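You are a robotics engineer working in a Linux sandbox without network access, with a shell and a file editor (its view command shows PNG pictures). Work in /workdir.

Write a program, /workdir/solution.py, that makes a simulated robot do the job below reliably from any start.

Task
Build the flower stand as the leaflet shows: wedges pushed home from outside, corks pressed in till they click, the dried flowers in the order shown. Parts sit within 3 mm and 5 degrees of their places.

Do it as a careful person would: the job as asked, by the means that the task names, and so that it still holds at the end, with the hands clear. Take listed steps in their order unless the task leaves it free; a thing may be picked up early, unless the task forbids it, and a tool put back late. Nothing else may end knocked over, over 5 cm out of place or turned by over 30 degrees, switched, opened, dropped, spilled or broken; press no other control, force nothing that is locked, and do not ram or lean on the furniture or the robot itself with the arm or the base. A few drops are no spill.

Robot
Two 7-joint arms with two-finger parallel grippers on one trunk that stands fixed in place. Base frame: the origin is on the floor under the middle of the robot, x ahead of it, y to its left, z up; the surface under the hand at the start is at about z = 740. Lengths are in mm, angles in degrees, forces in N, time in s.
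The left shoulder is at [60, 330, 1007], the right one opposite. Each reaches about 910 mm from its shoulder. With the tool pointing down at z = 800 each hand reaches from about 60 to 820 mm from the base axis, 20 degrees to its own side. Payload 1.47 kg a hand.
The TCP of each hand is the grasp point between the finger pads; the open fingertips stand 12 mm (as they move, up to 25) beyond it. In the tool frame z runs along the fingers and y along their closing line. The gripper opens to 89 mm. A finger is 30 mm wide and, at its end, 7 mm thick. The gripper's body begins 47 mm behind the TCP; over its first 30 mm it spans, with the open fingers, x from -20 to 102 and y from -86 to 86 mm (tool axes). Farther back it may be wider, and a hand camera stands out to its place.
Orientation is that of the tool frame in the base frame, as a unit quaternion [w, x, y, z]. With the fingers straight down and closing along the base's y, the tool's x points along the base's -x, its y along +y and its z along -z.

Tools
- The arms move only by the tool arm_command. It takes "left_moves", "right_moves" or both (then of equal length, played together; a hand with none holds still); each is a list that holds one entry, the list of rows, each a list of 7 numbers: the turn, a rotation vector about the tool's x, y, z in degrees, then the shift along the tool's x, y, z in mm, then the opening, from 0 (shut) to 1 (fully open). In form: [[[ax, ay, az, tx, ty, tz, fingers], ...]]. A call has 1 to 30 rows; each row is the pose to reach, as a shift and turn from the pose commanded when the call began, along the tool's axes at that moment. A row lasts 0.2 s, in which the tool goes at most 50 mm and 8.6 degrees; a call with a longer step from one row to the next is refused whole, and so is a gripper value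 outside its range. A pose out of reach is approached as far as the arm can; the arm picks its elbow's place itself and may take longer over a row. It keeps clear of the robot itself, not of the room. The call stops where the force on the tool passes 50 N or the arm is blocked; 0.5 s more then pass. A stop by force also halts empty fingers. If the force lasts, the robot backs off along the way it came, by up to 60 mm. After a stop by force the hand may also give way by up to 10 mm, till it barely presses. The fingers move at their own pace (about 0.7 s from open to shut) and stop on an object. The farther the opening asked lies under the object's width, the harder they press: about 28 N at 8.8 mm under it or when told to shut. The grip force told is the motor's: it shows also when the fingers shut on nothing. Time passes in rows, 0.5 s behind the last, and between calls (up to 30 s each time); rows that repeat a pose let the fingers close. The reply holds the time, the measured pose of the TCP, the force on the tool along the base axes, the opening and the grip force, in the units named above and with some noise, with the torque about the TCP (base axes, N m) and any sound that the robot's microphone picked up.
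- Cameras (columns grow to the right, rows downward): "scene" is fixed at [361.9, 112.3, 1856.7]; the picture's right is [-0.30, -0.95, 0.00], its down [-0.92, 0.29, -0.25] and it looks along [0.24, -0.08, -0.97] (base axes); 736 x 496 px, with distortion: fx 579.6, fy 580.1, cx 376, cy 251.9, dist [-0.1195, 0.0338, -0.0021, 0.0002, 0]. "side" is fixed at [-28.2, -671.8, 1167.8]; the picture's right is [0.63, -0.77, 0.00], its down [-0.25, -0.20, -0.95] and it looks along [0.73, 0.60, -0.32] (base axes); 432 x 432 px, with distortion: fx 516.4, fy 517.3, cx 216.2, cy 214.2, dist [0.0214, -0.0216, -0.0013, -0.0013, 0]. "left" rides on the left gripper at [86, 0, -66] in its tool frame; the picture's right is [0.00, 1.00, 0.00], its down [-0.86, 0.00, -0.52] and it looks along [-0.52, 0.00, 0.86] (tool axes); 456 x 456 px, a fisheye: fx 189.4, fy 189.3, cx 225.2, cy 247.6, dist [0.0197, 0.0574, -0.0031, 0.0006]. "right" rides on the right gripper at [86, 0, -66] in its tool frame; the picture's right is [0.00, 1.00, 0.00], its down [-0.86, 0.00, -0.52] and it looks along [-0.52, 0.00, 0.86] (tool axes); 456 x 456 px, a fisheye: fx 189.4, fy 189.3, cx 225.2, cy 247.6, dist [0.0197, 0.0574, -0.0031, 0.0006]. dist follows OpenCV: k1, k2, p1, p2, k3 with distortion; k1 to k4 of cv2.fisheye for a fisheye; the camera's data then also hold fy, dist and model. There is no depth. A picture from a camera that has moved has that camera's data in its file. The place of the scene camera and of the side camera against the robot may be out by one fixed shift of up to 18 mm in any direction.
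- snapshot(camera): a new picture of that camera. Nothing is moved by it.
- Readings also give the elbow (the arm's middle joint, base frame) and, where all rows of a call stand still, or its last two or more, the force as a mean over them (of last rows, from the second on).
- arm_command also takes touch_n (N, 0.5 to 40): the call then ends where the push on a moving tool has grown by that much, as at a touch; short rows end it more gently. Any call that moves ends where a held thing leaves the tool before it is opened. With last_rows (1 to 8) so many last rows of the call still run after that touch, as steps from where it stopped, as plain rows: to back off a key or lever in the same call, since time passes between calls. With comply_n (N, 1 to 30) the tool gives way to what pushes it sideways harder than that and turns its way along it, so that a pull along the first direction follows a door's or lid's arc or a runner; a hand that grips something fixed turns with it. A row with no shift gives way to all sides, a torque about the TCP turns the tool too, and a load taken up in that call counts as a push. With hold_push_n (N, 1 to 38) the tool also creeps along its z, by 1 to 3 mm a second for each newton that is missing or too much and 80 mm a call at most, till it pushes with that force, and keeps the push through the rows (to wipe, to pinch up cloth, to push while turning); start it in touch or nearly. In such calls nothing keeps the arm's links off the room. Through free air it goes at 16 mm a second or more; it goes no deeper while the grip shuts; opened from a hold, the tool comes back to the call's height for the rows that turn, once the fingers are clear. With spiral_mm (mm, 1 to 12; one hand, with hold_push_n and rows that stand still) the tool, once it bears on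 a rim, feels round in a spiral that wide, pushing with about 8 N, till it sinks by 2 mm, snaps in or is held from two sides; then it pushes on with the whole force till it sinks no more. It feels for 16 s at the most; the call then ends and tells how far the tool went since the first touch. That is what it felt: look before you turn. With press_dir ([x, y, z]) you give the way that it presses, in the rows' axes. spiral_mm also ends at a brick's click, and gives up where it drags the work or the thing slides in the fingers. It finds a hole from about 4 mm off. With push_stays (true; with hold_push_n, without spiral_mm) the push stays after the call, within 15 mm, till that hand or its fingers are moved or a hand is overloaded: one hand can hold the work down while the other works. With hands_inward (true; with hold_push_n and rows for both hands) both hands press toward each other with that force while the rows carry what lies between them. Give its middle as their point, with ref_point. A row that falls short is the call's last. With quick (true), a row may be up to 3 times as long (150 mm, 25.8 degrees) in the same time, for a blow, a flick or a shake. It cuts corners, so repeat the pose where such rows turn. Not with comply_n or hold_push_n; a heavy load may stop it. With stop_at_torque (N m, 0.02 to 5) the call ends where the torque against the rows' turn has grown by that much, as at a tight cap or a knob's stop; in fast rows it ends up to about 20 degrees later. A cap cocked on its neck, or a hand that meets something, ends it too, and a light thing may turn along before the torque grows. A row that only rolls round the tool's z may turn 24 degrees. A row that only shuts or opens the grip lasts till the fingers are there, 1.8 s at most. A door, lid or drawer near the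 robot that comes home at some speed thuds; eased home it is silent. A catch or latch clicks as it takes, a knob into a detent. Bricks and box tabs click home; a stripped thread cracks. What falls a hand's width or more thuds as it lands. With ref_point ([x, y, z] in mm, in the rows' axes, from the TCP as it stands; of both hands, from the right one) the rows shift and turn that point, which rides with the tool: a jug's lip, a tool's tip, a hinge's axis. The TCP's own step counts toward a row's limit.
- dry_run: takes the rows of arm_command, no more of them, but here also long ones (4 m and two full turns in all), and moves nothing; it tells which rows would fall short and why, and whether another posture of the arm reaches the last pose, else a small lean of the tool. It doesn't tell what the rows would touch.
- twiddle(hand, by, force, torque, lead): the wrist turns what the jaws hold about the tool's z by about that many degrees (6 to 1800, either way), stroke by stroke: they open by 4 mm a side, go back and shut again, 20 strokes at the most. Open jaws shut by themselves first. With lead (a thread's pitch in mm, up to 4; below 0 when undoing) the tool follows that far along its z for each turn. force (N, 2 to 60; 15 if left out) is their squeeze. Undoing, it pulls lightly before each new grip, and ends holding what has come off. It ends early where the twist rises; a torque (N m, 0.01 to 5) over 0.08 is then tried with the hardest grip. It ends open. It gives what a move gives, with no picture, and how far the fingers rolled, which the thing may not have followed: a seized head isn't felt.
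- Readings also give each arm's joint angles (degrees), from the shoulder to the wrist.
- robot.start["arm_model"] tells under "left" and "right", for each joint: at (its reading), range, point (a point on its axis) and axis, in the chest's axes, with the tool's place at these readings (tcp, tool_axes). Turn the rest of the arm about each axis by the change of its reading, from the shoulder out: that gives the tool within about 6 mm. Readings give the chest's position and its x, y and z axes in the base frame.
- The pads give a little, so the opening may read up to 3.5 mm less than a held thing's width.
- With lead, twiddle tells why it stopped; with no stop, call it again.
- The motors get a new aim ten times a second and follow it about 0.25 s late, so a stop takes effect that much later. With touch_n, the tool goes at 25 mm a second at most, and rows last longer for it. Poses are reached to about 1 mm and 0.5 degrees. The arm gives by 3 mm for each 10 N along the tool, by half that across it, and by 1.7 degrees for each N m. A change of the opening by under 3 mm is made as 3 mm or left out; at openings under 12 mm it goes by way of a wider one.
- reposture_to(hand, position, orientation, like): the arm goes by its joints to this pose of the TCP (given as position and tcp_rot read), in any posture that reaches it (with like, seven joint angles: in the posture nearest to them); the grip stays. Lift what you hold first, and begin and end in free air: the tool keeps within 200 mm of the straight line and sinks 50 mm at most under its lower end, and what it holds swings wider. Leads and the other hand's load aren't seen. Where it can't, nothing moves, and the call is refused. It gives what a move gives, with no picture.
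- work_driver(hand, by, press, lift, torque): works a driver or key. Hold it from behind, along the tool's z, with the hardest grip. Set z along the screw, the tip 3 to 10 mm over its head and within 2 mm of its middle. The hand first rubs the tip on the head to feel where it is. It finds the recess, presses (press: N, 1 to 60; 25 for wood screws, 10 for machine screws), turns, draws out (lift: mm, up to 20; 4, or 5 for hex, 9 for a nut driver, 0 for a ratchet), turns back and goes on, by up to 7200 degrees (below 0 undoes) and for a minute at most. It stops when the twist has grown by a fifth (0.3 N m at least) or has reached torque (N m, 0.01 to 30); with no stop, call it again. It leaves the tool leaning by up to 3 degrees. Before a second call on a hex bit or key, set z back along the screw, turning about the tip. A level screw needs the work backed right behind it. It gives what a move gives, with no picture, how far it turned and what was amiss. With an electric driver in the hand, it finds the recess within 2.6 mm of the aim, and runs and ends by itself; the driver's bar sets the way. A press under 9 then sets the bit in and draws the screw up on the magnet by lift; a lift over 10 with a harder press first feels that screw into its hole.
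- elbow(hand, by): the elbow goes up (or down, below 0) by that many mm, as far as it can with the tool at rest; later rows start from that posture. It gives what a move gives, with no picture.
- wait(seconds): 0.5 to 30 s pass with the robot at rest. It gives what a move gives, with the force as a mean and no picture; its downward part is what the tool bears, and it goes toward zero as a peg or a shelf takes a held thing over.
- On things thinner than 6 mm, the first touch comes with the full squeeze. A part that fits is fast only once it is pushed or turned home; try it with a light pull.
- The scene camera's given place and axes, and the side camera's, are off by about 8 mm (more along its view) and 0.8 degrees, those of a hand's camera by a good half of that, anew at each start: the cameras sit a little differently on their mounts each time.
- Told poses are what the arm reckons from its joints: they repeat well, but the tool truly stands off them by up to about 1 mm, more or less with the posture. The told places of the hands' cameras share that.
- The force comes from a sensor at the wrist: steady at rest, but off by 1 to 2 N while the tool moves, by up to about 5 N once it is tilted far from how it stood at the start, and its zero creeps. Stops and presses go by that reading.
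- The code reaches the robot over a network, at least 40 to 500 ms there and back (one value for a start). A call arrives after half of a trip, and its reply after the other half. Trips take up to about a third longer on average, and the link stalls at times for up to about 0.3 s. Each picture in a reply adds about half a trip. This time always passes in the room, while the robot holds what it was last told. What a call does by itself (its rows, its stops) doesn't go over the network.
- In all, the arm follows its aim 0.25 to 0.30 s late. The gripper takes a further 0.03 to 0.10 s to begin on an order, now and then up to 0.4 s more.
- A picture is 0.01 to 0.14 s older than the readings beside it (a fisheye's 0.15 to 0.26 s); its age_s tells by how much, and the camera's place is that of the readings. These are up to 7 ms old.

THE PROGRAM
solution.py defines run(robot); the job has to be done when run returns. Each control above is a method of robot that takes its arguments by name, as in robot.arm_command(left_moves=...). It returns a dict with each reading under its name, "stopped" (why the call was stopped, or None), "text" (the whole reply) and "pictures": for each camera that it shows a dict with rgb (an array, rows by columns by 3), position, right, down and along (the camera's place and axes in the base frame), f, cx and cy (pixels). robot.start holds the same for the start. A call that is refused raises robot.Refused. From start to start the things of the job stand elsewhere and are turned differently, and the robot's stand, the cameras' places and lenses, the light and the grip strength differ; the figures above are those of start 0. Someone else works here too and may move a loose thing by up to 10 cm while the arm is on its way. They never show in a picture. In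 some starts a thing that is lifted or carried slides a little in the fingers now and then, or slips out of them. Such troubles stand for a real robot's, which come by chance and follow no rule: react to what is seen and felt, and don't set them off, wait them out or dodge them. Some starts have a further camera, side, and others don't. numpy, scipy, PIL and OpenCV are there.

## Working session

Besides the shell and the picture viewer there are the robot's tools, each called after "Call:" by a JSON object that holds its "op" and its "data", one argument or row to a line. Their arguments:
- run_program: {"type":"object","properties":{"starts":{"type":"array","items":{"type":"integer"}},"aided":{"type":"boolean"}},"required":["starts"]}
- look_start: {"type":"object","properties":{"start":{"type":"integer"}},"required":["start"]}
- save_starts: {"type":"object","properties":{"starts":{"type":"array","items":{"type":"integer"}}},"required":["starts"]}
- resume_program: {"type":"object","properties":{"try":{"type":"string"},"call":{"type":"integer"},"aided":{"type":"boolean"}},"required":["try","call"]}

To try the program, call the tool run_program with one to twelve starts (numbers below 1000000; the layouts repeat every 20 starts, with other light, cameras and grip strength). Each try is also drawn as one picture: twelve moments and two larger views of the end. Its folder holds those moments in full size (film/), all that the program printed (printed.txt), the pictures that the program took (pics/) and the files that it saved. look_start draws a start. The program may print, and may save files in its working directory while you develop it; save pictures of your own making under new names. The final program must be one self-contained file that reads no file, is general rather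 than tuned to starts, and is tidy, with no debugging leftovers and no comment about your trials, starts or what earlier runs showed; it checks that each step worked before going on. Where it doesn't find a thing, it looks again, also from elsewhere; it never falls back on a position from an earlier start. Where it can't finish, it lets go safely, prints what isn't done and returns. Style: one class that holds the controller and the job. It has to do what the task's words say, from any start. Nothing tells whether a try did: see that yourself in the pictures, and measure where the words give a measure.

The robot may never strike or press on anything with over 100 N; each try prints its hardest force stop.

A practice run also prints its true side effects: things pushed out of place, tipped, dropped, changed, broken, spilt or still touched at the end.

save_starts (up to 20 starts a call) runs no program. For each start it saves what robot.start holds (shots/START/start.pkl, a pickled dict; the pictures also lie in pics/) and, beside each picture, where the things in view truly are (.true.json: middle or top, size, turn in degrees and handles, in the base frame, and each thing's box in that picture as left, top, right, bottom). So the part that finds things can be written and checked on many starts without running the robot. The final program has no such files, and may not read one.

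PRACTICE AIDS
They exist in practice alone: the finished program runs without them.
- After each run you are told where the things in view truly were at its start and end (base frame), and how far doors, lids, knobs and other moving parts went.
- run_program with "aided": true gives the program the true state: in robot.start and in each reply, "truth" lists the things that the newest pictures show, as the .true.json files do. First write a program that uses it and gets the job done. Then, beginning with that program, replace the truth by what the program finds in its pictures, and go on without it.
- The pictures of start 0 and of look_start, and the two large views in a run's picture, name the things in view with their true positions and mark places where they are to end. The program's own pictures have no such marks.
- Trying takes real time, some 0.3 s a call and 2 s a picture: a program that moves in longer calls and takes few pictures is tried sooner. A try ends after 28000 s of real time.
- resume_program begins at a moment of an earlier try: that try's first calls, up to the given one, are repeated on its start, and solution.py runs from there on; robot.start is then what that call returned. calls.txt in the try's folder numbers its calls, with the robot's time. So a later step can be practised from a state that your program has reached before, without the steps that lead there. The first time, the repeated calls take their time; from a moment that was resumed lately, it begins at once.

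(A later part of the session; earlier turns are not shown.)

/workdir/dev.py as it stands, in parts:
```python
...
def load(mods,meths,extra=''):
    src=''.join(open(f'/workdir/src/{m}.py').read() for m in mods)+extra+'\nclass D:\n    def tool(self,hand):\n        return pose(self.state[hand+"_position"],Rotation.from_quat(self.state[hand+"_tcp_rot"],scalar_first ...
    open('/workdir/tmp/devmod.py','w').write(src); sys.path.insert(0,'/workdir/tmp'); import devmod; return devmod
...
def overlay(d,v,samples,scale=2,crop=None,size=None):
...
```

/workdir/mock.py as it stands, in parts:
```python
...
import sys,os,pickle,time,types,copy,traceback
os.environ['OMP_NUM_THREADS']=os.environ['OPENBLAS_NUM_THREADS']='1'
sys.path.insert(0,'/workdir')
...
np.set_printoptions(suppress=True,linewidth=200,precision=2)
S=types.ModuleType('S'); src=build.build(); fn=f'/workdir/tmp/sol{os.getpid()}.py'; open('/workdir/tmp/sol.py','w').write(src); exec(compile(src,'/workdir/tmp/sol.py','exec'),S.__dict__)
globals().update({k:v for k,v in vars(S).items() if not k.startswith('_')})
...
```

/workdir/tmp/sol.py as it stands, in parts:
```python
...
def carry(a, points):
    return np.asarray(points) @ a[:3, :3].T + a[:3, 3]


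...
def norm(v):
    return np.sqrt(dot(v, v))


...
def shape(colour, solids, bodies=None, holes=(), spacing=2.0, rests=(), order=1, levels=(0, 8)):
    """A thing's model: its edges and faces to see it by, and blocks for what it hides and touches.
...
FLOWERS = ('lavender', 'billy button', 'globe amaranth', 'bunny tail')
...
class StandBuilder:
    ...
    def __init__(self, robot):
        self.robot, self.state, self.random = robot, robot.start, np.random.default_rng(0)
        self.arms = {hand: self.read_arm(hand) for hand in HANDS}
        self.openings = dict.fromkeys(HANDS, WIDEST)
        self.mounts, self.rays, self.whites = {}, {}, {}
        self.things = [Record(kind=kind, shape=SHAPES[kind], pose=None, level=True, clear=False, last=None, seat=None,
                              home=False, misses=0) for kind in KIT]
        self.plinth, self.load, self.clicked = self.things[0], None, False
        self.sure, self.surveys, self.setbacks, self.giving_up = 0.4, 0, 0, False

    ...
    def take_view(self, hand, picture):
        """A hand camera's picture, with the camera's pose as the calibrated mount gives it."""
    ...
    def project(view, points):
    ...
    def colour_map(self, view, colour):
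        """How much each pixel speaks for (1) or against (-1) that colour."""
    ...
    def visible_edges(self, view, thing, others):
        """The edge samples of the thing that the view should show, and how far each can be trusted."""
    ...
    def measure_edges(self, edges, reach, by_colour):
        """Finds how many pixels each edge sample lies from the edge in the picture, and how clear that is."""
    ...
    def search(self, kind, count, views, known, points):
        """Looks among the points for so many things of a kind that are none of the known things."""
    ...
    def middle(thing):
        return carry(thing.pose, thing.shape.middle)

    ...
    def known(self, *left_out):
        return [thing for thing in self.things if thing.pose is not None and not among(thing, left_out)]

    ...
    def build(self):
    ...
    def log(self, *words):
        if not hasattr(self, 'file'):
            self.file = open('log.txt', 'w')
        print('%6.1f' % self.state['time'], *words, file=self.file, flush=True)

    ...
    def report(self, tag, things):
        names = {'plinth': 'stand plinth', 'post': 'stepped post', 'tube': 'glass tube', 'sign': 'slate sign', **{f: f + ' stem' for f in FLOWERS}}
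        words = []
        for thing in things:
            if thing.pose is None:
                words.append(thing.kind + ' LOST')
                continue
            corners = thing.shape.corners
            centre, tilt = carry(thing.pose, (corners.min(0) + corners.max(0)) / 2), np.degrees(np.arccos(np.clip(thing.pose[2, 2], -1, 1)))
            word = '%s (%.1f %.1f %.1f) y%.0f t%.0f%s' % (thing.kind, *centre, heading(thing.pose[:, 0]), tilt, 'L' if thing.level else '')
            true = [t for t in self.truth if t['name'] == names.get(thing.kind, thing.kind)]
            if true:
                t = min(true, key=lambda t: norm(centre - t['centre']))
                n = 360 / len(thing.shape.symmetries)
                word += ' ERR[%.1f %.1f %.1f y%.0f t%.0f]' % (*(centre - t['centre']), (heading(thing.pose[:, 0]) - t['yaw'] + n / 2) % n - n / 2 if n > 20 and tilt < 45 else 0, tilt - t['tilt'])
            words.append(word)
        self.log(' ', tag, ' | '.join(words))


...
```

```bash
cd /workdir; for s in 22 24 26 28 30 31 33 39 120 25 32 37; do echo "== $s"; grep -E "SETBACK|END" runs/008_start$s/log.txt | sed 's/SETBACK //' | tr -s ' ' | tr '\n' '|' | cut -c1-700; echo; done; ls runs/008_start22 runs/008_start22/pics | head -30; du -sh runs/008_start22
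```

```text
== 22
 413.8 the tube does not go in| 413.8 no way was found to move the tube| 413.8 no way was found to move the tube| 413.8 no way was found to move the tube| 413.8 no way was found to move the tube| 413.8 no way was found to move the tube| 413.8 no way was found to move the tube| 413.8 no way was found to move the tube| 413.8 no way was found to move the tube| 443.8 END cpu 49|

== 24
 63.7 the post slipped out of the fingers| 446.3 the wedge is not home| 525.2 the tube is not in its seat| 595.5 it found no way there; nothing moved| 606.5 the tube is not in its seat| 781.9 the fingers missed the tube| 807.3 the tube is not where it was| 842.2 the hand did not get there| 847.1 the hand did not get there| 867.4 END cpu 65|

== 26
 308.0 no way was found to move the globe amaranth| 326.0 no way was found to move the globe amaranth| 587.1 the tube does not go in| 587.1 no way was found to move the tube| 587.1 no way was found to move the tube| 587.1 no way was found to move the tube| 587.1 no way was found to move the tube| 587.1 no way was found to move the tube| 587.1 no way was found to move the tube| 612.9 END cpu 71|

== 28
 541.5 the tube does not go in| 541.5 no way was found to move the tube| 541.5 no way was found to move the tube| 541.5 no way was found to move the tube| 541.5 no way was found to move the tube| 541.5 no way was found to move the tube| 541.5 no way was found to move the tube| 541.5 no way was found to move the tube| 541.5 no way was found to move the tube| 580.8 END cpu 64|

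== 30
 267.0 the wedge is not in its seat| 374.7 the hand did not get there| 390.2 the hand did not get there| 408.2 the hand did not get there| 426.6 the hand did not get there| 444.8 the hand did not get there| 463.0 the hand did not get there| 481.3 the hand did not get there| 810.5 END cpu 65|

== 31
 347.0 the tube is not where it was| 381.7 the fingers missed the tube| 504.6 the tube does not go in| 504.6 no way was found to move the tube| 504.6 no way was found to move the tube| 504.6 no way was found to move the tube| 504.6 no way was found to move the tube| 504.6 no way was found to move the tube| 504.6 no way was found to move the tube| 528.2 END cpu 60|

== 33
 209.5 the pale rail does not go in| 209.5 no way was found to move the pale rail| 209.5 no way was found to move the pale rail| 209.5 no way was found to move the pale rail| 209.5 no way was found to move the pale rail| 209.5 no way was found to move the pale rail| 209.5 no way was found to move the pale rail| 209.5 no way was found to move the pale rail| 209.5 no way was found to move the pale rail| 237.7 END cpu 37|

== 39
 259.8 the wedge is not home| 288.3 the fingers missed the wedge| 324.2 the fingers missed the wedge| 514.2 the tube is not where it was| 651.9 the tube does not go in| 651.9 no way was found to move the tube| 651.9 no way was found to move the tube| 651.9 no way was found to move the tube| 651.9 no way was found to move the tube| 673.2 END cpu 62|

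== 120
 414.1 the tube is not in its seat| 601.0 the stand is not to be made out| 608.3 the stand is not to be made out| 611.7 the stand is not to be made out| 615.1 the stand is not to be made out| 618.6 the stand is not to be made out| 622.2 the stand or the load has moved| 643.7 the tube is not in its seat| 666.1 no way was found to move the cork| 686.0 END cpu 56|

== 25
 212.7 the wedge slipped out of the fingers| 250.3 it found no way there; nothing moved| 297.2 the fingers missed the wedge| 352.2 the billy button is not where it was| 461.1 the wedge is not in its seat| 795.6 END cpu 59|

== 32
 511.8 the wedge is not home| 540.2 the fingers missed the wedge| 660.7 the wedge slipped out of the fingers| 743.4 the tube is not where it was| 891.6 the tube is not in its seat| 921.8 the tube is not where it was| 975.2 END cpu 88|

== 37
 303.9 the wedge is not in its seat| 581.2 END cpu 53|

runs/008_start22:
calls.txt
film
film.png
kept.pkl
log.txt
pics
printed.txt
solution.py

runs/008_start22/pics:
000_left.json
000_left.png
000_right.json
000_right.png
000_scene.json
000_scene.png
000_side.json
000_side.png
002_left.json
002_left.png
005_left.json
005_left.png
007_left.json
007_left.png
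010_left.json
010_left.png
012_left.json
012_left.png
015_right.json
19M	runs/008_start22
```

```bash
cd /workdir; cut -c1-260 runs/008_start22/log.txt | grep -v " keep " | sed -n 1,140p
```

```text
   3.5    #1 l rows13 [517.2 139.7 973.4] lean 6 J [ 44   4 -19 111  -5  64 -94] F [0.0, -0.2, 0.0] w 88.8  
   3.5    #2 look left
   7.6    #3 l rows12 [643.7 175.4 973.3] lean 6 J [ 35  33 -27  74   9  80 -58] F [0.1, 0.1, 0.2] w 88.8  
   7.6    #4 look left
  10.6    #5 l repost [627.2 279.9 973.3] lean 6 J [ 5 24  0 82  0 79  5] F [0.0, 0.0, 0.0] w 88.8  
  10.6    #6 look left
  15.1    #7 l rows14 [640.4 392.8 973.3] lean 6 J [  1  25 -12  83  11  76  58] F [0.1, -0.1, 0.2] w 88.8  
  15.1    #8 look left
  19.0    #9 l rows11 [516.3 420.6 973.1] lean 6 J [  4  -2 -18 119   6  62 104] F [0.3, 0.0, 0.2] w 88.8  
  19.0    #10 look left
  21.8    #11 r repost [ 517.4 -139.3  973.1] lean 6 J [ 33   5  -8 111  -6  65 -93] F [0.1, 0.1, -0.1] w 88.8  
  21.8    #12 look right
  26.0    #13 r rows12 [ 643.7 -175.3  973.7] lean 6 J [ 23  30  -9  74   0  79 -53] F [-0.1, 0.4, 0.0] w 88.8  
  26.0    #14 look right
  30.6    #15 r rows14 [ 627.4 -279.8  973.7] lean 6 J [ 20  26 -20  82   9  79  -1] F [0.0, 0.0, 0.0] w 88.8  
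  30.6    #16 look right
  35.1    #17 r rows14 [ 639.5 -392.9  973.7] lean 6 J [ 17  28 -34  82  20  78  52] F [-0.1, 0.1, -0.2] w 88.8  
  35.1    #18 look right
  38.0    #19 r repost [ 516.6 -420.1  973.1] lean 6 J [ -8  -2  -5 119   7  62 104] F [0.1, 0.1, -0.2] w 88.8  
  38.0    #20 look right
  38.0 search plinth 259 184 [609.1 -83.1 750.9] fill 0.98 edges 0.54 True
  38.0 search pale rail 191 135 [628.3 284.2 761. ] fill 0.81 edges 0.63 True
  38.0 search plinth 267 185 [610.3 -83.5 750.8] fill 0.99 edges 0.74 True
  38.0 search pale rail 195 141 [628.7 285.  761. ] fill 0.82 edges 0.77 True
  38.0 laid out dark rail fill -1.00 edges 0.14
  38.0 laid out dark rail fill 0.72 edges 0.66
  38.0 laid out rail tray fill 0.67 edges 0.53
  38.0 laid out rail tray fill -0.94 edges 0.15
  38.0 search parts tray 331 331 [ 649.5 -319.7  763.3] fill 0.68 edges 0.45 True
  38.0 search post 491 118 [601.6 183.6 802. ] fill 0.93 edges 0.60 True
  38.0 search post 407 101 [546.7 111.6 794. ] fill 0.95 edges 0.57 True
  38.0 laid out lavender fill -1.01 edges 0.36
  38.0 laid out lavender fill 0.87 edges 0.56
  38.0 laid out lavender fill -1.00 edges 0.35
  38.0 laid out lavender fill -1.02 edges 0.22
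  38.0 laid out billy button fill -1.00 edges 0.52
  38.0 laid out billy button fill -1.05 edges 0.37
  38.0 laid out billy button fill -1.00 edges 0.31
  38.0 laid out billy button fill 0.76 edges 0.51
  38.0 laid out globe amaranth fill 0.88 edges 0.64
  38.0 laid out globe amaranth fill -1.05 edges 0.38
  38.0 laid out globe amaranth fill -1.00 edges 0.37
  38.0 laid out globe amaranth fill -1.03 edges 0.38
  38.0 laid out bunny tail fill -1.02 edges 0.56
  38.0 laid out bunny tail fill -1.05 edges 0.44
  38.0 laid out bunny tail fill 0.81 edges 0.52
  38.0 laid out bunny tail fill -0.94 edges 0.35
  38.0 search tube 232 83 [ 648.3 -358.1  794. ] fill 0.87 edges 0.56 True
  38.0 search tube 153 81 [ 649.5 -240.9  794. ] fill 0.74 edges 0.50 True
  38.0 search tube 79 55 [ 675.3 -455.2  786. ] fill 0.81 edges 0.69 True
  38.0 search tube 24 20 [ 685.3 -291.5  794. ] fill 0.77 edges 0.56 True
  38.0 search cork 1100 232 [ 657.1 -184.9  750.5] fill 0.97 edges 0.67 True
  38.0 search cork 868 187 [ 642.7 -286.4  760.5] fill 0.92 edges 0.69 True
  38.0 search cork 681 159 [ 531.5 -206.   758.5] fill 0.98 edges 0.67 True
  38.0 search cork 522 144 [ 585.  -299.1  758.5] fill 0.95 edges 0.69 True
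  38.0 search wedge 155 85 [ 505. -387.  750.] fill 0.75 edges 0.50 True
  38.0 search wedge 70 63 [ 576.2 -373.9  758. ] fill 0.47 edges 0.53 True
  38.0 laid out sign fill -0.77 edges 0.48
  38.0   survey plinth (610.9 -82.2 750.8) y-173 t0L ERR[0.9 -0.2 -0.2 y-0 t0] | pale rail (627.9 285.1 761.0) y-180 t0L ERR[-0.1 0.1 0.0 y0 t0] | dark rail (627.9 370.1 760.9) y-0 t0L ERR[-0.1 0.1 -0.1 y-0 t0] | rail tray (627.8 285.0 752.3) y0 t0L | parts tr
  38.0 PLAN post right seat 1 cost 1.1 grasp 0  [547. 112. 794.] 
  56.9    #21 r rows21 [547.9 110.8 902.9] lean 0 J [ 31  43  18  68 -13  71 121] F [0.1, 0.0, -0.1] w 30.0  
  56.9    #22 look right
  56.9 confirm post edges 0.73 fill 0.92 moved 1.5
  56.9   confirm post (546.4 113.1 794.1) y-161 t0L ERR[-0.6 1.1 0.1 y1 t0]
  61.0    #23 r rows13 touch_n=3 [545.7 113.  844.8] lean 0 J [ 30  46  19  73 -16  64 122] F [-0.1, 0.1, 0.0] w 30.0  
  62.4    #24 r rows1 [546.9 113.3 845.2] lean 0 J [ 30  46  19  72 -16  64 122] F [0.2, 0.0, 0.6] w 16.1  
  64.4    #25 r rows5 [546.  113.5 890.4] lean 0 J [ 30  44  20  69 -14  70 121] F [-0.2, 0.2, -0.4] w 16.1  
  67.6    #26 r rows11 [ 511.  -112.9  876.7] lean 0 J [ 11  12  15 118  -4  50 111] F [0.1, 0.1, -0.3] w 16.1  
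  67.6    #27 look right
  67.6 slid 0.60 0.12 [  5.3 -48.   15.3] [27.2 -0.2 -0.3]
  67.6 sight 0.80 0.79  moved 0.8 plin 0.87/210 post 0.60/92
  67.6   sight plinth (610.5 -81.8 751.3) y-173 t0L ERR[0.5 0.2 0.3 y0 t0] | post (510.8 -113.0 826.0) y-173 t0L ERR[-0.2 1.0 0.0 y0 t0]
  71.2    #28 r rows7 touch_n=5 [ 510.1 -112.5  850.4] lean 0 J [ 12  15  15 120  -5  46 112] F [-0.3, -0.1, 0.7] w 16.1 stopped in row 7 (right hand): the force on the tool changed by as much as was asked; the commanded pose now l 
  71.2 lowered post left 2.5
  73.7    #29 r rows7 [ 509.9 -113.   910.6] lean 0 J [ 11   9  15 116  -3  55 111] F [0.2, 0.2, -0.2] w 30.5  
  73.7    #30 look right
  73.7 sight 0.73 0.72  moved 0.4 plin 0.80/192 post 0.58/101
  73.7   sight plinth (610.8 -81.7 751.4) y-173 t0L ERR[0.8 0.3 0.4 y0 t0] | post (509.8 -112.5 800.4) y-173 t0L ERR[0.8 0.5 0.4 y0 t0]
  73.7 check post 0.58/0.94
  73.7 drag left [611. -82.] -173 [505. -40.] -77
  79.6    #31 r rows19 [ 258.  -480.2 1077.5] lean 0 J [ -8 -48 -18 135 -13  92  15] F [0.2, 0.0, 0.1] w 30.5  
  85.4    #32 l rows22 [591.6 156.2 955.9] lean 1 J [17 17  1 97  0 65 32] F [0.0, -0.2, -0.1] w 27.6  
  90.8    #33 l rows22 [ 509.  -111.7  911.3] lean 0 J [ 29  36  21  78 -13  68 -31] F [0.2, 0.2, 0.3] w 27.6  
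  90.8    #34 look left
  90.8 sight 0.74 0.73  moved 1.1 plin 0.80/205 post 0.59/113
  90.8   sight plinth (610.2 -82.6 751.2) y-173 t0L ERR[0.2 -0.6 0.2 y-0 t0] | post (509.2 -113.2 800.2) y-173 t0L ERR[0.2 -0.2 0.2 y-0 t0]
  95.3    #35 l rows14 touch_n=3 [ 509.4 -112.9  851.5] lean 0 J [ 30  39  20  83 -15  60 -30] F [0.2, -0.2, 0.0] w 27.6  
  96.8    #36 l rows1 [ 509.5 -112.8  851.6] lean 0 J [ 30  39  20  83 -15  60 -30] F [0.2, -0.3, 0.2] w 16.1  
 101.6    #37 l rows19 [ 545.9 -137.3  851.3] lean 0 J [42 48  2 65 -2 67 58] F [0.1, 0.2, 0.2] w 16.3  
 104.1    #38 l rows7 [ 546.  -137.7  911.6] lean 0 J [43 46  2 59 -2 75 57] F [0.2, -0.3, 0.1] w 28.3  
 104.1    #39 look left
 104.1 sight 0.71 0.70  moved 4.5 plin 0.72/204 post 0.65/117
 104.1   sight plinth (508.5 -38.2 751.3) y-79 t0L ERR[-0.5 -0.2 0.3 y1 t0] | post (545.5 -137.3 800.3) y-79 t0L ERR[-0.5 -0.3 0.3 y-1 t0]
 104.1 check post 0.65/0.94
 104.1 PLAN post left seat 0 cost 1.1 grasp 6  [602. 184. 802.] 
 108.6    #40 l rows13 [622.2 180.9 911.7] lean 15 J [13 38  2 70  0 86  7] F [0.2, 0.0, 0.2] w 28.3  
 108.6    #41 look left
 108.6 confirm post edges 0.67 fill 0.88 moved 0.8
 108.6   confirm post (600.9 183.3 802.1) y81 t0L ERR[-0.1 -0.7 0.1 y-1 t-1]
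 112.8    #42 l rows13 touch_n=3 [606.9 182.6 853.3] lean 15 J [13 37  3 81  0 76  6] F [-0.2, 0.3, 0.0] w 28.3  
 114.1    #43 l rows1 [607.3 182.4 854.3] lean 15 J [13 37  3 81  0 76  6] F [0.1, 0.0, 0.1] w 16.1  
 116.1    #44 l rows5 [607.6 182.9 899.3] lean 15 J [13 35  3 78  0 82  6] F [0.2, 0.1, -0.3] w 16.1  
 118.9    #45 l rows9 [513.2  68.5 878.7] lean 15 J [22 25  5 98  8 70 34] F [0.0, -0.1, -0.3] w 16.1  
 118.9    #46 look left
 118.9 slid 0.58 0.41 [10.4  1.8 -0.7] [-6.8  0.2 -0.1]
 118.9 sight 0.73 0.72  moved 1.4 plin 0.76/242 post 0.72/129 post 0.58/89
 118.9   sight plinth (509.9 -38.1 751.4) y-79 t0L ERR[0.9 -0.1 0.4 y1 t0] | post (506.4 67.1 827.1) y101 t0L ERR[-0.6 0.1 0.1 y-0 t-1]
 122.4    #47 l rows7 touch_n=5 [515.1  68.2 851.6] lean 15 J [ 22  27   5 100   7  66  34] F [0.1, 0.5, 0.3] w 16.1 stopped in row 7 (left hand): the force on the tool changed by as much as was asked; the commanded pose now li 
 122.4 lowered post left 2.6
 125.0    #48 l rows7 [529.9  71.  909.8] lean 15 J [21 25  5 92  7 75 34] F [0.3, 0.1, 0.1] w 30.5  
 125.0    #49 look left
 125.0 sight 0.70 0.69  moved 0.9 plin 0.72/238 post 0.65/129 post 0.69/130
 125.0   sight plinth (509.5 -38.8 751.6) y-79 t0L ERR[0.5 -0.8 0.6 y1 t0] | post (546.6 -137.8 800.6) y-79 t0L ERR[0.6 -0.8 0.6 y-1 t0]
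 125.0 check post 0.65/0.96
 125.0 PLAN dark rail left seat 0 cost 1.5 grasp 4  [628. 370. 761.] 
 129.7    #50 l rows12 [606.9 370.5 836.5] lean 15 J [ -1  17  -3 124   5  24  -9] F [-0.1, -0.2, 0.1] w 60.5  
 129.7    #51 look left
 129.7 confirm dark rail edges 0.79 fill 0.55 moved 0.8
 129.7   confirm dark rail (627.7 369.4 761.3) y180 t0L ERR[-0.3 -0.6 0.3 y-0 t0]
 133.9    #52 l rows13 touch_n=3 [622.1 369.7 778.5] lean 15 J [ -2  27  -2 121   6  17  -9] F [0.2, -0.1, -0.1] w 60.5  
 135.7    #53 l rows1 [621.8 369.7 778.4] lean 15 J [ -2  27  -2 121   6  17  -9] F [0.0, -0.2, 0.3] w 48.0  
 137.7    #54 l rows5 [621.4 369.6 823.6] lean 15 J [ -1  21  -3 121   5  23  -8] F [0.2, 0.0, -0.9] w 48.0  
 143.4    #55 l rows23 [525.6 -29.7 886.1] lean 15 J [ 15  22  22 108   4  41 -48] F [0.1, -0.1, -0.3] w 48.0  
 143.4    #56 look left
 143.4 slid 0.67 0.68 [ 0.1 -0.1  0.2] [-0.1 -0.2 -0. ]
 143.4 sight 0.71 0.70  moved 1.0 plin 0.77/41 post 0.00/0 post 0.00/0 dark 0.67/152
 143.4   sight plinth (508.8 -38.3 751.0) y-79 t0L ERR[-0.2 -0.3 0.0 y1 t0] | dark rail (526.4 -36.0 868.8) y100 t0L ERR[-0.6 -1.0 -0.2 y0 t0]
 148.8    #57 l rows18 touch_n=5 [526.5 -28.2 804.5] lean 15 J [ 16  30  20 111   2  30 -48] F [0.5, 0.0, 0.4] w 48.0 stopped in row 18 (left hand): the force on the tool changed by as much as was asked; the commanded pose now l 
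 148.8 lowered dark rail left 3.4
 151.4    #58 l rows7 [523.1 -13.  861.8] lean 15 J [ 13  22  22 112   5  37 -50] F [0.4, 0.2, 0.3] w 59.5  
 151.4    #59 look left
 151.4 sight 0.69 0.68  moved 0.6 plin 0.81/128 dark 0.60/204 post 0.62/35 post 0.64/94
 151.4   sight plinth (509.2 -38.0 751.4) y-80 t0L ERR[0.2 -0.0 0.4 y0 t0] | post (545.6 -137.2 800.4) y-80 t0L ERR[-0.4 -0.2 0.4 y0 t0]
 151.4 check dark 0.60/0.37
 151.4 PLAN pale rail left seat 0 cost 0.9 grasp 4  [628. 285. 761.] 
 157.8    #60 l rows23 [606.3 285.1 837.4] lean 15 J [  5  17   0 124  -3  24   8] F [0.4, 0.1, 0.1] w 59.5  
 157.8    #61 look left
 157.8 confirm pale rail edges 0.87 fill 0.56 moved 0.9
 157.8   confirm pale rail (627.8 284.2 761.4) y-180 t0L ERR[-0.2 -0.8 0.4 y0 t0]
 162.1    #62 l rows13 touch_n=3 [622.2 283.9 778.4] lean 15 J [  5  27   0 121  -3  17   8] F [0.4, 0.2, 0.0] w 59.5  
```

```bash
cd /workdir; cat > lg.py <<'EOF'
#!/usr/bin/env python3
"""lg.py run start t0 t1 [nocalls]"""
import sys,re,glob
run,s,t0,t1=sys.argv[1:5]; q='q' in sys.argv[5:]; J='j' in sys.argv[5:]
f=glob.glob(f'/workdir/runs/{int(run):03d}_*{s}/log.txt') if run!='m' else [f'/workdir/tmp/mock{s}/log.txt']
f=[x for x in f if re.search(r'(start|mock)%s/'%s,x)][0]
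last=None;keep=''
for l in open(f):
    try: t=float(l.split()[0])
    except Exception: print(l.rstrip()); continue
    if not float(t0)<=t<=float(t1): continue
    l=re.sub(r'\s+',' ',l.strip()); l=l.replace('[ ','[').replace(' ]',']')
    b=l.split(' ',1)[1]
    if b.startswith('keep'): keep='k'+b.split()[1]+' '; continue
    if b.startswith('laid out') and 'fill -' in b: continue
    if b.startswith('#'):
        if q: continue
        if ' look ' in b: b=b.replace(' look ','L')[:-3 if 'left' in b else -4]; print(b,end=' '); continue
        b=re.sub(r'stopped in row (\d+) \(\w+ hand\): the force on the tool changed.*',r'TOUCH\1',b)
        if not J: b=re.sub(r' J \[[^\]]*\]','',b)
        m=re.search(r' F \[([^\]]*)\]',b)
        if m and max(abs(float(x)) for x in m.group(1).split(','))<1.5: b=b.replace(m.group(0),'')
        b=b.replace('touch_n=','t').replace('rows','r').replace('lean ','l')
    else:
        b=re.sub(r' \w+ 0\.00/0\b','',b)
        b=keep+b; keep=''
    print(('%.0f '%t if t!=last else ' ')+b[:int(__import__('os').environ.get('W',230))]); last=t
EOF
chmod +x lg.py; ./lg.py 8 22 175 445
```

```text
176 #67 l r11 t5 [526. -29.8 842.4] l15 w 48.0 TOUCH11
 lowered pale rail left 3.8
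179 #68 l r7 [522.7 -13.3 900.3] l15 w 59.5
#69Ll  k15 sight 0.80 0.79 moved 1.0 plin 0.80/127 pale 0.84/206 post 0.53/35 post 0.59/43
 sight plinth (509.8 -38.0 751.5) y-80 t0L ERR[0.8 -0.0 0.5 y0 t0] | post (545.5 -137.2 800.4) y-80 t0L ERR[-0.5 -0.2 0.4 y0 t0]
 check pale 0.84/0.83
182 #70 r repost [504. -391.7 832.5] l25 w 30.5
183 #71 r r3 [504.2 -392. 808.7] l25 w 30.5
#72Lr 189 #73 r r20 [486.2 -380.9 805.5] l0 w 30.5
#74Lr 195 #75 r r23 [505.8 -381.5 808.2] l25 w 30.5
#76Lr  k16 search wedge 142 66 [505. -387.2 750.] fill 0.76 edges 0.45 True
 inspect wedge (505.0 -387.2 750.0) y52 t0L ERR[-0.0 -0.2 0.0 y-1 t0]
198 #77 r r1 [505.8 -381.9 833.3] l25 w 30.5
200 #78 r repost [572.2 -370.4 816.2] l25 w 30.5
#79Lr 206 #80 r r20 [566.5 -391.8 813.3] l0 w 30.5
#81Lr 212 #82 r r23 [572.2 -371.2 837.3] l15 w 30.5
218 #83 r r23 [571.6 -376.8 816.2] l25 w 30.5
#84Lr  k17 search wedge 117 71 [577.4 -372.7 758.1] fill 0.62 edges 0.57 True
 inspect wedge (577.4 -372.7 758.1) y-99 t0L ERR[1.4 1.3 0.1 y-0 t0]
 PLAN wedge right seat 0 cost 4.8 grasp 3 [577. -373. 758.]
221 #85 r r1 [572.5 -377. 840.8] l25 w 12.5
223 #86 r repost [574.7 -390.5 840.4] l0 w 12.5
#87Lr  k18 confirm wedge edges 0.60 fill 0.70 moved 1.7
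 confirm wedge (576.4 -374.2 758.0) y-99 t0L ERR[0.4 -0.2 0.0 y-0 t0]
227 #88 r r13 t3 [573.3 -392.2 779.8] l0 w 12.5
228 #89 r r1 [573.1 -392.2 779.9] l0 w 6.0
231 #90 r r5 [573.1 -392.3 825.2] l0 w 6.0
236 #91 l r24 [258.3 479.1 1080.1] l0 w 59.5
240 #92 r r14 [553.4 -186.5 864.7] l1 w 6.0
#93Lr  k19 slid 0.25 0.26 [-0.4 1.9 3.] [-0. -8. -0.]
 sight 0.66 0.64 moved 1.0 plin 0.68/86 dark 0.38/8 post 0.17/1 wedg 0.25/8
 sight plinth (509.0 -37.6 751.0) y-79 t0L ERR[0.0 0.4 0.0 y1 t0] | wedge (550.3 -168.4 842.8) y-80 t1L ERR[0.3 -0.4 -0.2 y0 t-0]
242 #94 r r1 [555.1 -184.6 864.5] l0 w 6.0
#95Lr  k20 slid 0.27 0.33 [-0.5 2.8 3.4] [0. -3.3 0.]
 sight 0.64 0.63 moved 0.3 plin 0.66/87 dark 0.35/8 post 0.17/1 wedg 0.27/8
 sight plinth (508.9 -37.3 751.0) y-79 t0L ERR[-0.1 0.7 0.0 y1 t0] | wedge (551.6 -166.6 842.6) y-79 t0L ERR[0.6 -0.6 -0.4 y-0 t-1]
244 #96 r r4 t4 [553.2 -172.9 863.2] l0 w 6.0
#97Lr  k21 slid 0.13 0.41 [0. -0. 2.] [0. -2.3 0.]
 sight 0.58 0.38 0.57 SLID moved 0.6 plin 0.63/99 dark 0.40/19 post 0.15/7 wedg 0.41/6
 sight plinth (509.4 -37.4 751.0) y-79 t0L ERR[0.4 0.6 -0.0 y1 t0] | wedge (549.7 -154.5 843.1) y-79 t2L ERR[0.7 0.5 2.1 y-0 t1]
 wedge out 16.0 0
247 #98 r r2 t4 [551.3 -164.1 862.5] l0 w 6.0
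249 #99 r r7 [551.6 -164.5 922.8] l0 w 12.0
#100Lr  k22 sight 0.60 0.59 moved 0.7 plin 0.60/115 pale 0.75/59 dark 0.48/37 post 0.44/24 wedg 0.37/50
 sight plinth (509.7 -38.0 751.1) y-80 t0L ERR[0.7 0.0 0.1 y0 t0] | wedge (547.8 -146.3 840.9) y-80 t0L ERR[0.8 -0.3 0.9 y-1 t0]
 check wedg 0.37/0.36
255 #101 r r18 [547.2 -142.8 909.5] l0 w 57.6
#102Lr  k23 sight 0.68 0.67 moved 0.4 plin 0.63/82 pale 0.81/222 dark 0.44/58 post 0.50/36 post 0.56/62 wedg 0.51/68
 sight plinth (509.6 -38.4 750.9) y-80 t0L ERR[0.6 -0.4 -0.1 y0 t0] | wedge (547.7 -145.8 840.6) y-79 t1L ERR[0.7 0.2 0.6 y-0 t1]
 check wedg 0.51/0.57
259 #103 r r9 t4 [546.4 -144.1 868.6] l0 w 57.6
265 #104 r r1 [546.4 -144.2 868.7] l0 w 30.0
267 #105 r r7 [546.1 -144.3 928.7] l0 w 58.1
 pinched 30.0
#106Lr  k24 sight 0.71 0.70 moved 0.2 plin 0.75/122 pale 0.81/197 dark 0.47/48 post 0.48/36 post 0.60/64 wedg 0.53/74
 sight plinth (509.7 -38.4 750.9) y-80 t0L ERR[0.7 -0.4 -0.1 y0 t0] | wedge (546.5 -140.5 840.1) y-79 t0L ERR[-0.5 -0.5 0.1 y1 t0]
 check wedg 0.53/0.31
 PLAN wedge right seat 1 cost 5.1 grasp 13 [505. -387. 750.]
272 #107 r r11 [515.5 -372.6 835.4] l0 w 16.1
#108Lr  k25 confirm wedge edges 0.60 fill 0.74 moved 0.9
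 confirm wedge (505.4 -386.4 750.0) y53 t0L ERR[0.4 0.6 0.0 y-0 t0]
276 #109 r r12 t3 [516.4 -372.5 775.1] l0 w 16.1
277 #110 r r1 [516.6 -372.5 775.4] l0 w 6.0
279 #111 r r5 [517. -372. 820.2] l0 w 6.0
285 #112 r r24 [499.2 114.6 869.4] l0 w 6.0
#113Lr  k26 slid 0.31 0.32 [-0. 0.1 0.1] [-0. 0.3 -0.]
 sight 0.69 0.68 moved 0.4 plin 0.72/89 dark 0.43/12 post 0.21/2 wedg 0.31/8
 sight plinth (510.0 -38.4 751.2) y-80 t0L ERR[1.0 -0.4 0.2 y0 t0] | wedge (502.5 97.3 843.9) y100 t0L ERR[0.5 1.3 0.9 y0 t0]
288 #114 r r4 t4 [501.9 104.2 866.7] l0 w 6.0
#115Lr  k27 slid 0.20 0.24 [0.4 -1.9 1.9] [-0. 1. -0.]
 sight 0.64 0.33 0.63 moved 0.3 plin 0.71/101 pale 0.07/1 dark 0.47/29 post 0.21/8 wedg 0.20/6
 sight plinth (510.0 -38.1 751.0) y-80 t0L ERR[1.0 -0.1 0.0 y0 t0] | wedge (505.2 86.6 841.4) y101 t0L ERR[0.2 0.6 0.4 y-0 t0]
 wedge out 16.5 0
290 #116 r r2 t4 [504. 95. 865.9] l0 w 6.0
292 #117 r r7 [503.2 95.3 926.] l0 w 16.1
#118Lr  k28 sight 0.63 0.62 moved 0.4 plin 0.68/100 pale 0.71/85 dark 0.42/34 post 0.53/40 wedg 0.43/50
 sight plinth (509.9 -37.8 751.3) y-80 t0L ERR[0.9 0.2 0.3 y0 t0] | wedge (546.5 -140.0 840.5) y-80 t0L ERR[0.5 0.0 0.5 y0 t0]
 check wedg 0.43/0.50
296 #119 r repost [508.3 74.1 909.3] l0 w 16.1
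#120Lr  k29 sight 0.66 0.65 moved 0.9 plin 0.71/85 pale 0.79/222 dark 0.31/57 post 0.54/55 post 0.58/36 wedg 0.47/59 wedg 0.21/19
 sight plinth (509.4 -38.5 751.3) y-80 t0L ERR[0.4 -0.5 0.3 y0 t0] | wedge (546.4 -141.1 840.7) y-79 t0L ERR[0.4 -1.1 0.7 y1 t0]
 check wedg 0.47/0.58
300 #121 r r10 t4 [506.6 74.7 869.] l0 w 57.1
306 #122 r r1 [506.8 74.9 869.3] l0 w 30.0
308 #123 r r7 [506. 74.6 929.3] l0 w 58.1
 pinched 30.0
#124Lr  k30 sight 0.67 0.66 moved 1.0 plin 0.68/123 pale 0.81/197 dark 0.46/49 post 0.62/62 post 0.56/35 wedg 0.43/71 wedg 0.19/20
 sight plinth (510.1 -37.9 751.1) y-80 t0L ERR[1.1 0.1 0.1 y0 t0] | wedge (547.1 -140.7 840.5) y-79 t0L ERR[1.1 -0.7 0.5 y1 t0]
 check wedg 0.43/0.37
 PLAN tube right seat 1 cost 0.5 grasp 0 [675. -455. 786.]
318 #125 r r22 [675.8 -455.3 898.3] l0 w 34.8
#126Lr  k31 confirm tube edges 0.57 fill 0.56 moved 1.5
 confirm tube (674.6 -453.9 786.0) y140 t0L ERR[-0.4 1.1 -0.0 y0 t0]
323 #127 r r13 t3 [674.2 -453.8 836.3] l0 w 34.8
324 #128 r r1 [674.2 -453.8 836.8] l0 w 24.5
326 #129 r r5 [674.9 -453.7 881.4] l0 w 24.5
332 #130 r r22 [522.4 -13.5 937.2] l0 w 24.5
#131Lr  k32 slid 0.20 0.29 [-2.8 0.5 -0.1] [-0.1 -1.4 0.]
 sight 0.54 0.53 moved 0.6 plin 0.48/105 pale 0.75/184 dark 0.47/49 post 0.40/49 post 0.60/49 wedg 0.29/50 wedg 0.33/50 tube 0.20/52
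 sight plinth (509.8 -38.4 751.2) y-80 t0L ERR[0.8 -0.4 0.2 y0 t0] | tube (522.0 -14.2 886.7) y175 t1L ERR[-2.0 -0.2 -0.3 y0 t1]
337 #132 r r18 t5 [524.2 -13.1 858.8] l0 w 24.5 TOUCH18
 lowered tube left 3.1
340 #133 r r7 [523.8 -13.5 918.9] l0 w 34.3
#134Lr  k33 sight 0.60 0.59 moved 0.8 plin 0.69/124 pale 0.73/195 dark 0.50/49 post 0.44/52 post 0.59/54 tube 0.14/40 wedg 0.44/50 wedg 0.38/49
 sight plinth (510.5 -38.2 751.1) y-80 t0L ERR[0.5 -0.2 0.1 y0 t0] | wedge (547.5 -141.3 840.2) y-79 t0L ERR[-0.5 -1.3 0.2 y-0 t0]
 check tube 0.14/0.54
 PLAN tube right seat 2 cost 0.6 grasp 2 [648. -358. 794.]
346 #135 r r14 [649.1 -357.7 903.4] l0 w 34.3
#136Lr  k34 confirm tube edges 0.42 fill 0.56 moved 1.0
 confirm tube (649.1 -357.5 794.0) y-54 t0L ERR[1.1 1.5 0.0 y0 t0]
350 #137 r r13 t3 [649.6 -357.5 844.7] l0 w 34.3
351 #138 r r1 [649.7 -357.6 845.1] l0 w 24.7
353 #139 r r5 [649.5 -357. 889.6] l0 w 24.7
358 #140 r r16 [533.4 -58. 937.2] l0 w 24.7
#141Lr  k35 slid 0.29 0.44 [-5.8 9.3 0.5] [-0.5 7.1 0.1]
 sight 0.69 0.68 SLID moved 0.3 plin 0.75/107 pale 0.80/115 dark 0.75/42 post 0.23/7 post 0.63/30 tube 0.00/1 wedg 0.33/30 tube 0.44/57
 sight plinth (510.4 -38.2 751.3) y-80 t0L ERR[0.4 -0.2 0.3 y0 t0] | tube (530.2 -53.2 886.4) y-65 t7L ERR[-2.8 4.8 0.4 y0 t6]
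360 #142 r r18 t5 [534.1 -55.5 926.4] l7 w 24.7 TOUCH5
362 #143 r r14 t7 [533.3 -55.6 926.4] l7 w 24.7 TOUCH3
 lowered tube left 69.9
363 #144 r r1 [533.5 -55.7 936.8] l7 w 24.7
#145Lr  k36 slid 0.58 0.64 [-0.5 1.1 -1.1] [0. 0.6 0.]
 sight 0.68 0.67 moved 0.3 plin 0.74/97 pale 0.76/115 dark 0.48/37 post 0.30/12 post 0.53/22 wedg 0.34/31 tube 0.58/57
 sight plinth (510.3 -37.9 751.2) y-80 t0L ERR[0.3 0.1 0.2 y0 t0] | tube (533.2 -56.1 885.6) y-65 t0L ERR[-2.8 4.9 -0.4 y0 t-7]
366 #146 r r18 t5 [533. -56. 926.1] l7 w 24.7 TOUCH5
367 #147 r r14 t7 [533.5 -55.6 926.1] l7 w 24.7 TOUCH3
385 #148 r r4 hold_push_n=7 spiral_mm=3 [534.1 -56.7 925.8] l7 F [-1.5, 2.0, 6.8] w 24.7
386 #149 r r1 [534.1 -58.3 926.5] l7 F [-0.2, 0.8, 3.0] w 24.7
 lowered tube left 70.1
387 #150 r r1 [534.1 -59.4 935.3] l7 w 24.7
#151Lr  k37 slid 0.54 0.40 [2.5 -7.6 -0.6] [-0.3 -6. -0.]
 sight 0.66 0.65 moved 0.4 plin 0.76/95 pale 0.75/111 dark 0.37/36 post 0.33/10 post 0.57/30 wedg 0.28/31 tube 0.54/58
 sight plinth (510.6 -37.8 751.3) y-80 t0L ERR[0.6 0.2 0.3 y0 t0] | tube (534.2 -59.8 884.2) y-64 t0L ERR[-2.8 5.2 -0.8 y0 t-8]
390 #152 r r1 [532.8 -55. 937.7] l7 w 24.7
#153Lr  k38 slid 0.60 0.61 [-0.3 0.5 -0.9] [0. -0.1 0.]
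 sight 0.70 0.69 moved 0.2 plin 0.80/95 pale 0.73/116 post 0.34/11 post 0.54/22 wedg 0.30/31 tube 0.60/58
 sight plinth (510.8 -37.6 751.2) y-80 t0L ERR[0.8 0.4 0.2 y0 t0] | tube (532.6 -55.7 886.6) y-65 t0L ERR[-2.4 5.3 -0.4 y0 t-8]
392 #154 r r18 t5 [533.5 -55.7 926.] l7 w 24.7 TOUCH6
394 #155 r r14 t7 [534.5 -55.1 925.8] l7 w 24.7 TOUCH3
411 #156 r r4 hold_push_n=7 spiral_mm=3 [533.4 -55.5 925.2] l7 F [0.7, 1.6, 6.0] w 24.7
413 #157 r r1 [533.1 -57.2 925.4] l7 F [0.1, 1.0, 3.0] w 24.7
 lowered tube left 69.0
414 #158 r r1 [532.7 -57.3 935.3] l7 w 24.7
 SETBACK the tube does not go in
 PLAN tube left seat 0 cost inf grasp 0 [533. -58. 884.]
 SETBACK no way was found to move the tube
 PLAN tube left seat 0 cost inf grasp 0 [533. -58. 884.]
 SETBACK no way was found to move the tube
 PLAN tube left seat 0 cost inf grasp 0 [533. -58. 884.]
 SETBACK no way was found to move the tube
 PLAN tube left seat 0 cost inf grasp 0 [533. -58. 884.]
 SETBACK no way was found to move the tube
 PLAN tube left seat 0 cost inf grasp 0 [533. -58. 884.]
 SETBACK no way was found to move the tube
 PLAN tube left seat 0 cost inf grasp 0 [533. -58. 884.]
 SETBACK no way was found to move the tube
 PLAN tube left seat 0 cost inf grasp 0 [533. -58. 884.]
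 SETBACK no way was found to move the tube
 PLAN tube left seat 0 cost inf grasp 0 [533. -58. 884.]
 SETBACK no way was found to move the tube
436 #159 r r20 t3 [533.2 -57.2 925.3] l7 w 24.7 TOUCH4
439 #160 r r7 [528.7 -50.8 985.] l7 w 34.8 crash
444 #161 r r21 [260.5 -480.4 1078.9] l0 w 34.8
 END cpu 49
```

```bash
cd /workdir; cat dev.py | head -60; head -5 runs/008_start22/calls.txt; ls runs/008_start22/pics | tail -5; python3 - <<'EOF'
import pickle
f=open('runs/008_start22/kept.pkl','rb'); K=[]
while True:
    try: K.append(pickle.load(f))
    except EOFError: break
k=K[34]; print(k['tag'],k['n'],k['more'],k['views'][0]['call'],k['views'][0]['lens'].keys()); print(k['views'][0]['truth'][:3]); print(k['things'][0].keys())
EOF
```

```text
import sys,pickle,time,glob,types,numpy as np,cv2
sys.path.insert(0,'/workdir')
from cam import tile,grid
def load(mods,meths,extra=''):
    src=''.join(open(f'/workdir/src/{m}.py').read() for m in mods)+extra+'\nclass D:\n    def tool(self,hand):\n        return pose(self.state[hand+"_position"],Rotation.from_quat(self.state[hand+"_tcp_rot"],scalar_first=True).as_matrix())\n    def width(self,hand):\n        return self.state[hand+"_grip_width"]\n'+''.join(open(f'/workdir/src/{m}.py').read() for m in meths)
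    open('/workdir/tmp/devmod.py','w').write(src); sys.path.insert(0,'/workdir/tmp'); import devmod; return devmod
def ortho(d,v,T,z,w,h,res):
    gx=(np.arange(int(w/res))+.5)*res-w/2; gy=h/2-(np.arange(int(h/res))+.5)*res
    P=T[:3,3]+gx[None,:,None]*T[:3,0]+gy[:,None,None]*T[:3,1]+z*T[:3,2]
    return cv2.remap(v.lens['rgb'],d.project(v,P),None,cv2.INTER_CUBIC)[...,::-1].copy()
def overlay(d,v,samples,scale=2,crop=None,size=None):
    im=v.lens['rgb'][...,::-1]; o=np.zeros(2)
    if crop is not None:
        c,r=crop; o=np.array(c)-r; scale=size/(2*r)
        M=np.array([[scale,0,-o[0]*scale],[0,scale,-o[1]*scale]]); im=cv2.warpAffine(im,M,(size,size),flags=cv2.INTER_CUBIC)
    else: im=cv2.warpAffine(im,np.array([[scale,0,0],[0,scale,0]],float),(int(456*scale),)*2,flags=cv2.INTER_CUBIC)
    for e in samples:
        if e.view is v:
            T=e.thing.pose; uv=(d.project(v,e.thing.shape.edges.points[e.chosen]@T[:3,:3].T+T[:3,3])-o)*scale
            ok=(abs(e.offset)<0.8)&(e.clear>.3) if hasattr(e,'offset') else np.ones(len(uv),bool)
            for p,g in zip(uv,ok): cv2.circle(im,(int(p[0]*16),int(p[1]*16)),12,(0,255,0) if g else (0,0,255),-1,cv2.LINE_AA,4)
    return im
1 3.5 s arm_command
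2 3.9 s snapshot
3 7.6 s arm_command
4 8.0 s snapshot
5 10.6 s reposture_to
179_right.png
187_right.json
187_right.png
189_right.json
189_right.png
sight 35 {'guesses': ()} 141 dict_keys(['position', 'right', 'down', 'along', 'f', 'cx', 'cy', 'fy', 'dist', 'model', 'age_s'])
[{'name': 'stand plinth', 'centre': [510.0, -38.0, 751.0], 'size': [244.0, 100.0, 22.0], 'yaw': -80.0, 'tilt': 0, 'foot_top_z': [740.0, 762.0]}, {'name': 'slate sign', 'centre': [550.0, -320.0, 763.0], 'size': [56.0, 4.0, 30.0], 'yaw': -90.0, 'tilt': 0, 'foot_top_z': [748.0, 778.0]}, {'name': 'stepped post', 'centre': [547.0, -137.0, 800.0], 'size': [16.0, 42.0, 108.0], 'yaw': -80.0, 'tilt': 0, 'foot_top_z': [745.0, 854.0]}]
dict_keys(['kind', 'pose', 'level', 'clear', 'last', 'seat', 'home', 'misses', 'edges', 'seen'])
```

```bash
cd /workdir; cat > replay.py <<'EOF'
"""rebuilds the builder's state at a kept moment of a real run"""
import sys,os,pickle,glob,re,types,json,copy,functools
os.environ['OMP_NUM_THREADS']=os.environ['OPENBLAS_NUM_THREADS']='1'
sys.path.insert(0,'/workdir')
import numpy as np,cv2,build
cv2.setNumThreads(1)
np.set_printoptions(suppress=True,linewidth=200,precision=2)
S=types.ModuleType('S'); src=build.build(); open('/workdir/tmp/sol.py','w').write(src); exec(compile(src,'/workdir/tmp/sol.py','exec'),S.__dict__)
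globals().update({k:v for k,v in vars(S).items() if not k.startswith('_')})
from cam import tile,grid
from dev import overlay
NAMES={'plinth': 'stand plinth', 'post': 'stepped post', 'tube': 'glass tube', 'sign': 'slate sign', **{f: f + ' stem' for f in FLOWERS}}
@functools.lru_cache(None)
def kept(run,s):
    d=f'/workdir/runs/{run:03d}_start{s}'; f=open(d+'/kept.pkl','rb'); K={}
    while True:
        try: k=pickle.load(f); K[k['n']]=k
        except Exception: break
    calls=[int(m) for m in re.findall(r'#(\d+) look',open(d+'/log.txt').read())]
    pics=sorted([p for p in glob.glob(d+'/pics/*.png') if not os.path.basename(p).startswith('000')],key=lambda p:int(os.path.basename(p).split('_')[0]))
    return Record(dir=d,K=K,pics=dict(zip(calls,pics)),n=(len(calls),len(pics)))
def starts(run): return sorted(int(d.split('start')[1]) for d in glob.glob(f'/workdir/runs/{run:03d}_start*'))
@functools.lru_cache(None)
def start0(l): return pickle.load(open(f'/workdir/shots/{l}/start.pkl','rb'))
class Quiet(StandBuilder):
    verbose=False
    def log(s,*a):
        s.lines.append(' '.join(map(str,a)))
        if s.verbose: print(*a)
    def keep(s,tag,views,**k): s.truth=[t for v in views for t in v.truth]
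def restore(run,s,n,cls=Quiet):
    R=kept(run,s); k=R.K[n]; b=cls(Record(start=start0(s%20))); b.lines=[]
    b.mounts,b.whites=dict(k['mounts']),dict(k['whites']); views=[]
    for v in k['views']:
        p=R.pics[v['call']] if v['call'] else f"{R.dir}/pics/000_{v['hand']}.png"; h=v['hand']
        b.state={h+'_position':v['tool'][:3,3],h+'_tcp_rot':np.roll(Rotation.from_matrix(v['tool'][:3,:3]).as_quat(),1),h+'_grip_width':v['width']}
        w=b.take_view(h,dict(v['lens'],rgb=cv2.imread(p)[...,::-1].copy())); w.truth=v['truth']; w.call=v['call']; views.append(w)
    b.state=k['state']; b.openings=dict(k['openings'])
    for t,o in zip(b.things,k['things']): vars(t).update(copy.deepcopy(o))
    if k['load']:
        l=k['load']; b.load=Record(**{**l,'thing':b.things[l['thing']],'grasp':Record(**l['grasp'])})
    b.truth=[t for v in views for t in v.truth]
    return b,views,k
def centre(t): c=t.shape.corners; return carry(t.pose,(c.min(0)+c.max(0))/2)
def true_of(b,t):
    T=[x for x in b.truth if x['name']==NAMES.get(t.kind,t.kind)]
    return min(T,key=lambda x:norm(centre(t)-x['centre'])) if T else None
def show(b,v,things=None,at=None,r=110,size=456,plain=False):
    things=b.known() if things is None else things
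    E=[] if plain else [b.visible_edges(v,t,b.known(t)) for t in things]; E=[e for e in E if len(e.chosen)]
    for e in E: b.measure_edges(e,1.5,e.thing.kind=='tube')
    return overlay(b,v,E,size/456,None if at is None else (b.project(v,np.asarray(at,float)),r),size)
def save(ims,cols=3,name='o'):
    h=max(i.shape[0] for i in ims); w=max(i.shape[1] for i in ims); rows=(len(ims)+cols-1)//cols; o=np.zeros((rows*h,min(cols,len(ims))*w,3),np.uint8)
    for k,i in enumerate(ims): o[k//cols*h:k//cols*h+i.shape[0],k%cols*w:k%cols*w+i.shape[1]]=i
    cv2.imwrite(f'/workdir/tmp/{name}.png',o)
def label(im,t): cv2.putText(im,str(t),(4,16),0,.5,(0,0,0),3); cv2.putText(im,str(t),(4,16),0,.5,(255,255,255),1); return im
EOF
python3 - <<'EOF'
from replay import *
for s in starts(8): print(s,kept(8,s).n,len(kept(8,s).K))
ims=[]
for n in (32,35):
    b,V,k=restore(8,22,n); v=V[0]; at=b.middle(b.load.thing)
    ims+=[show(b,v,at=at,plain=True),show(b,v,at=at)]
    c=((b.colour_map(v,'glass')+1)*127).astype(np.uint8); v.lens=dict(v.lens,rgb=np.dstack([c]*3)); ims.append(show(b,v,at=at,plain=True))
save(ims)
EOF
```

```text
22 (51, 51) 38
24 (117, 117) 67
25 (112, 112) 47
26 (71, 71) 46
28 (67, 67) 46
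30 (99, 99) 33
31 (70, 70) 47
32 (120, 120) 77
33 (26, 26) 17
37 (99, 99) 40
39 (79, 79) 54
120 (88, 88) 63
```

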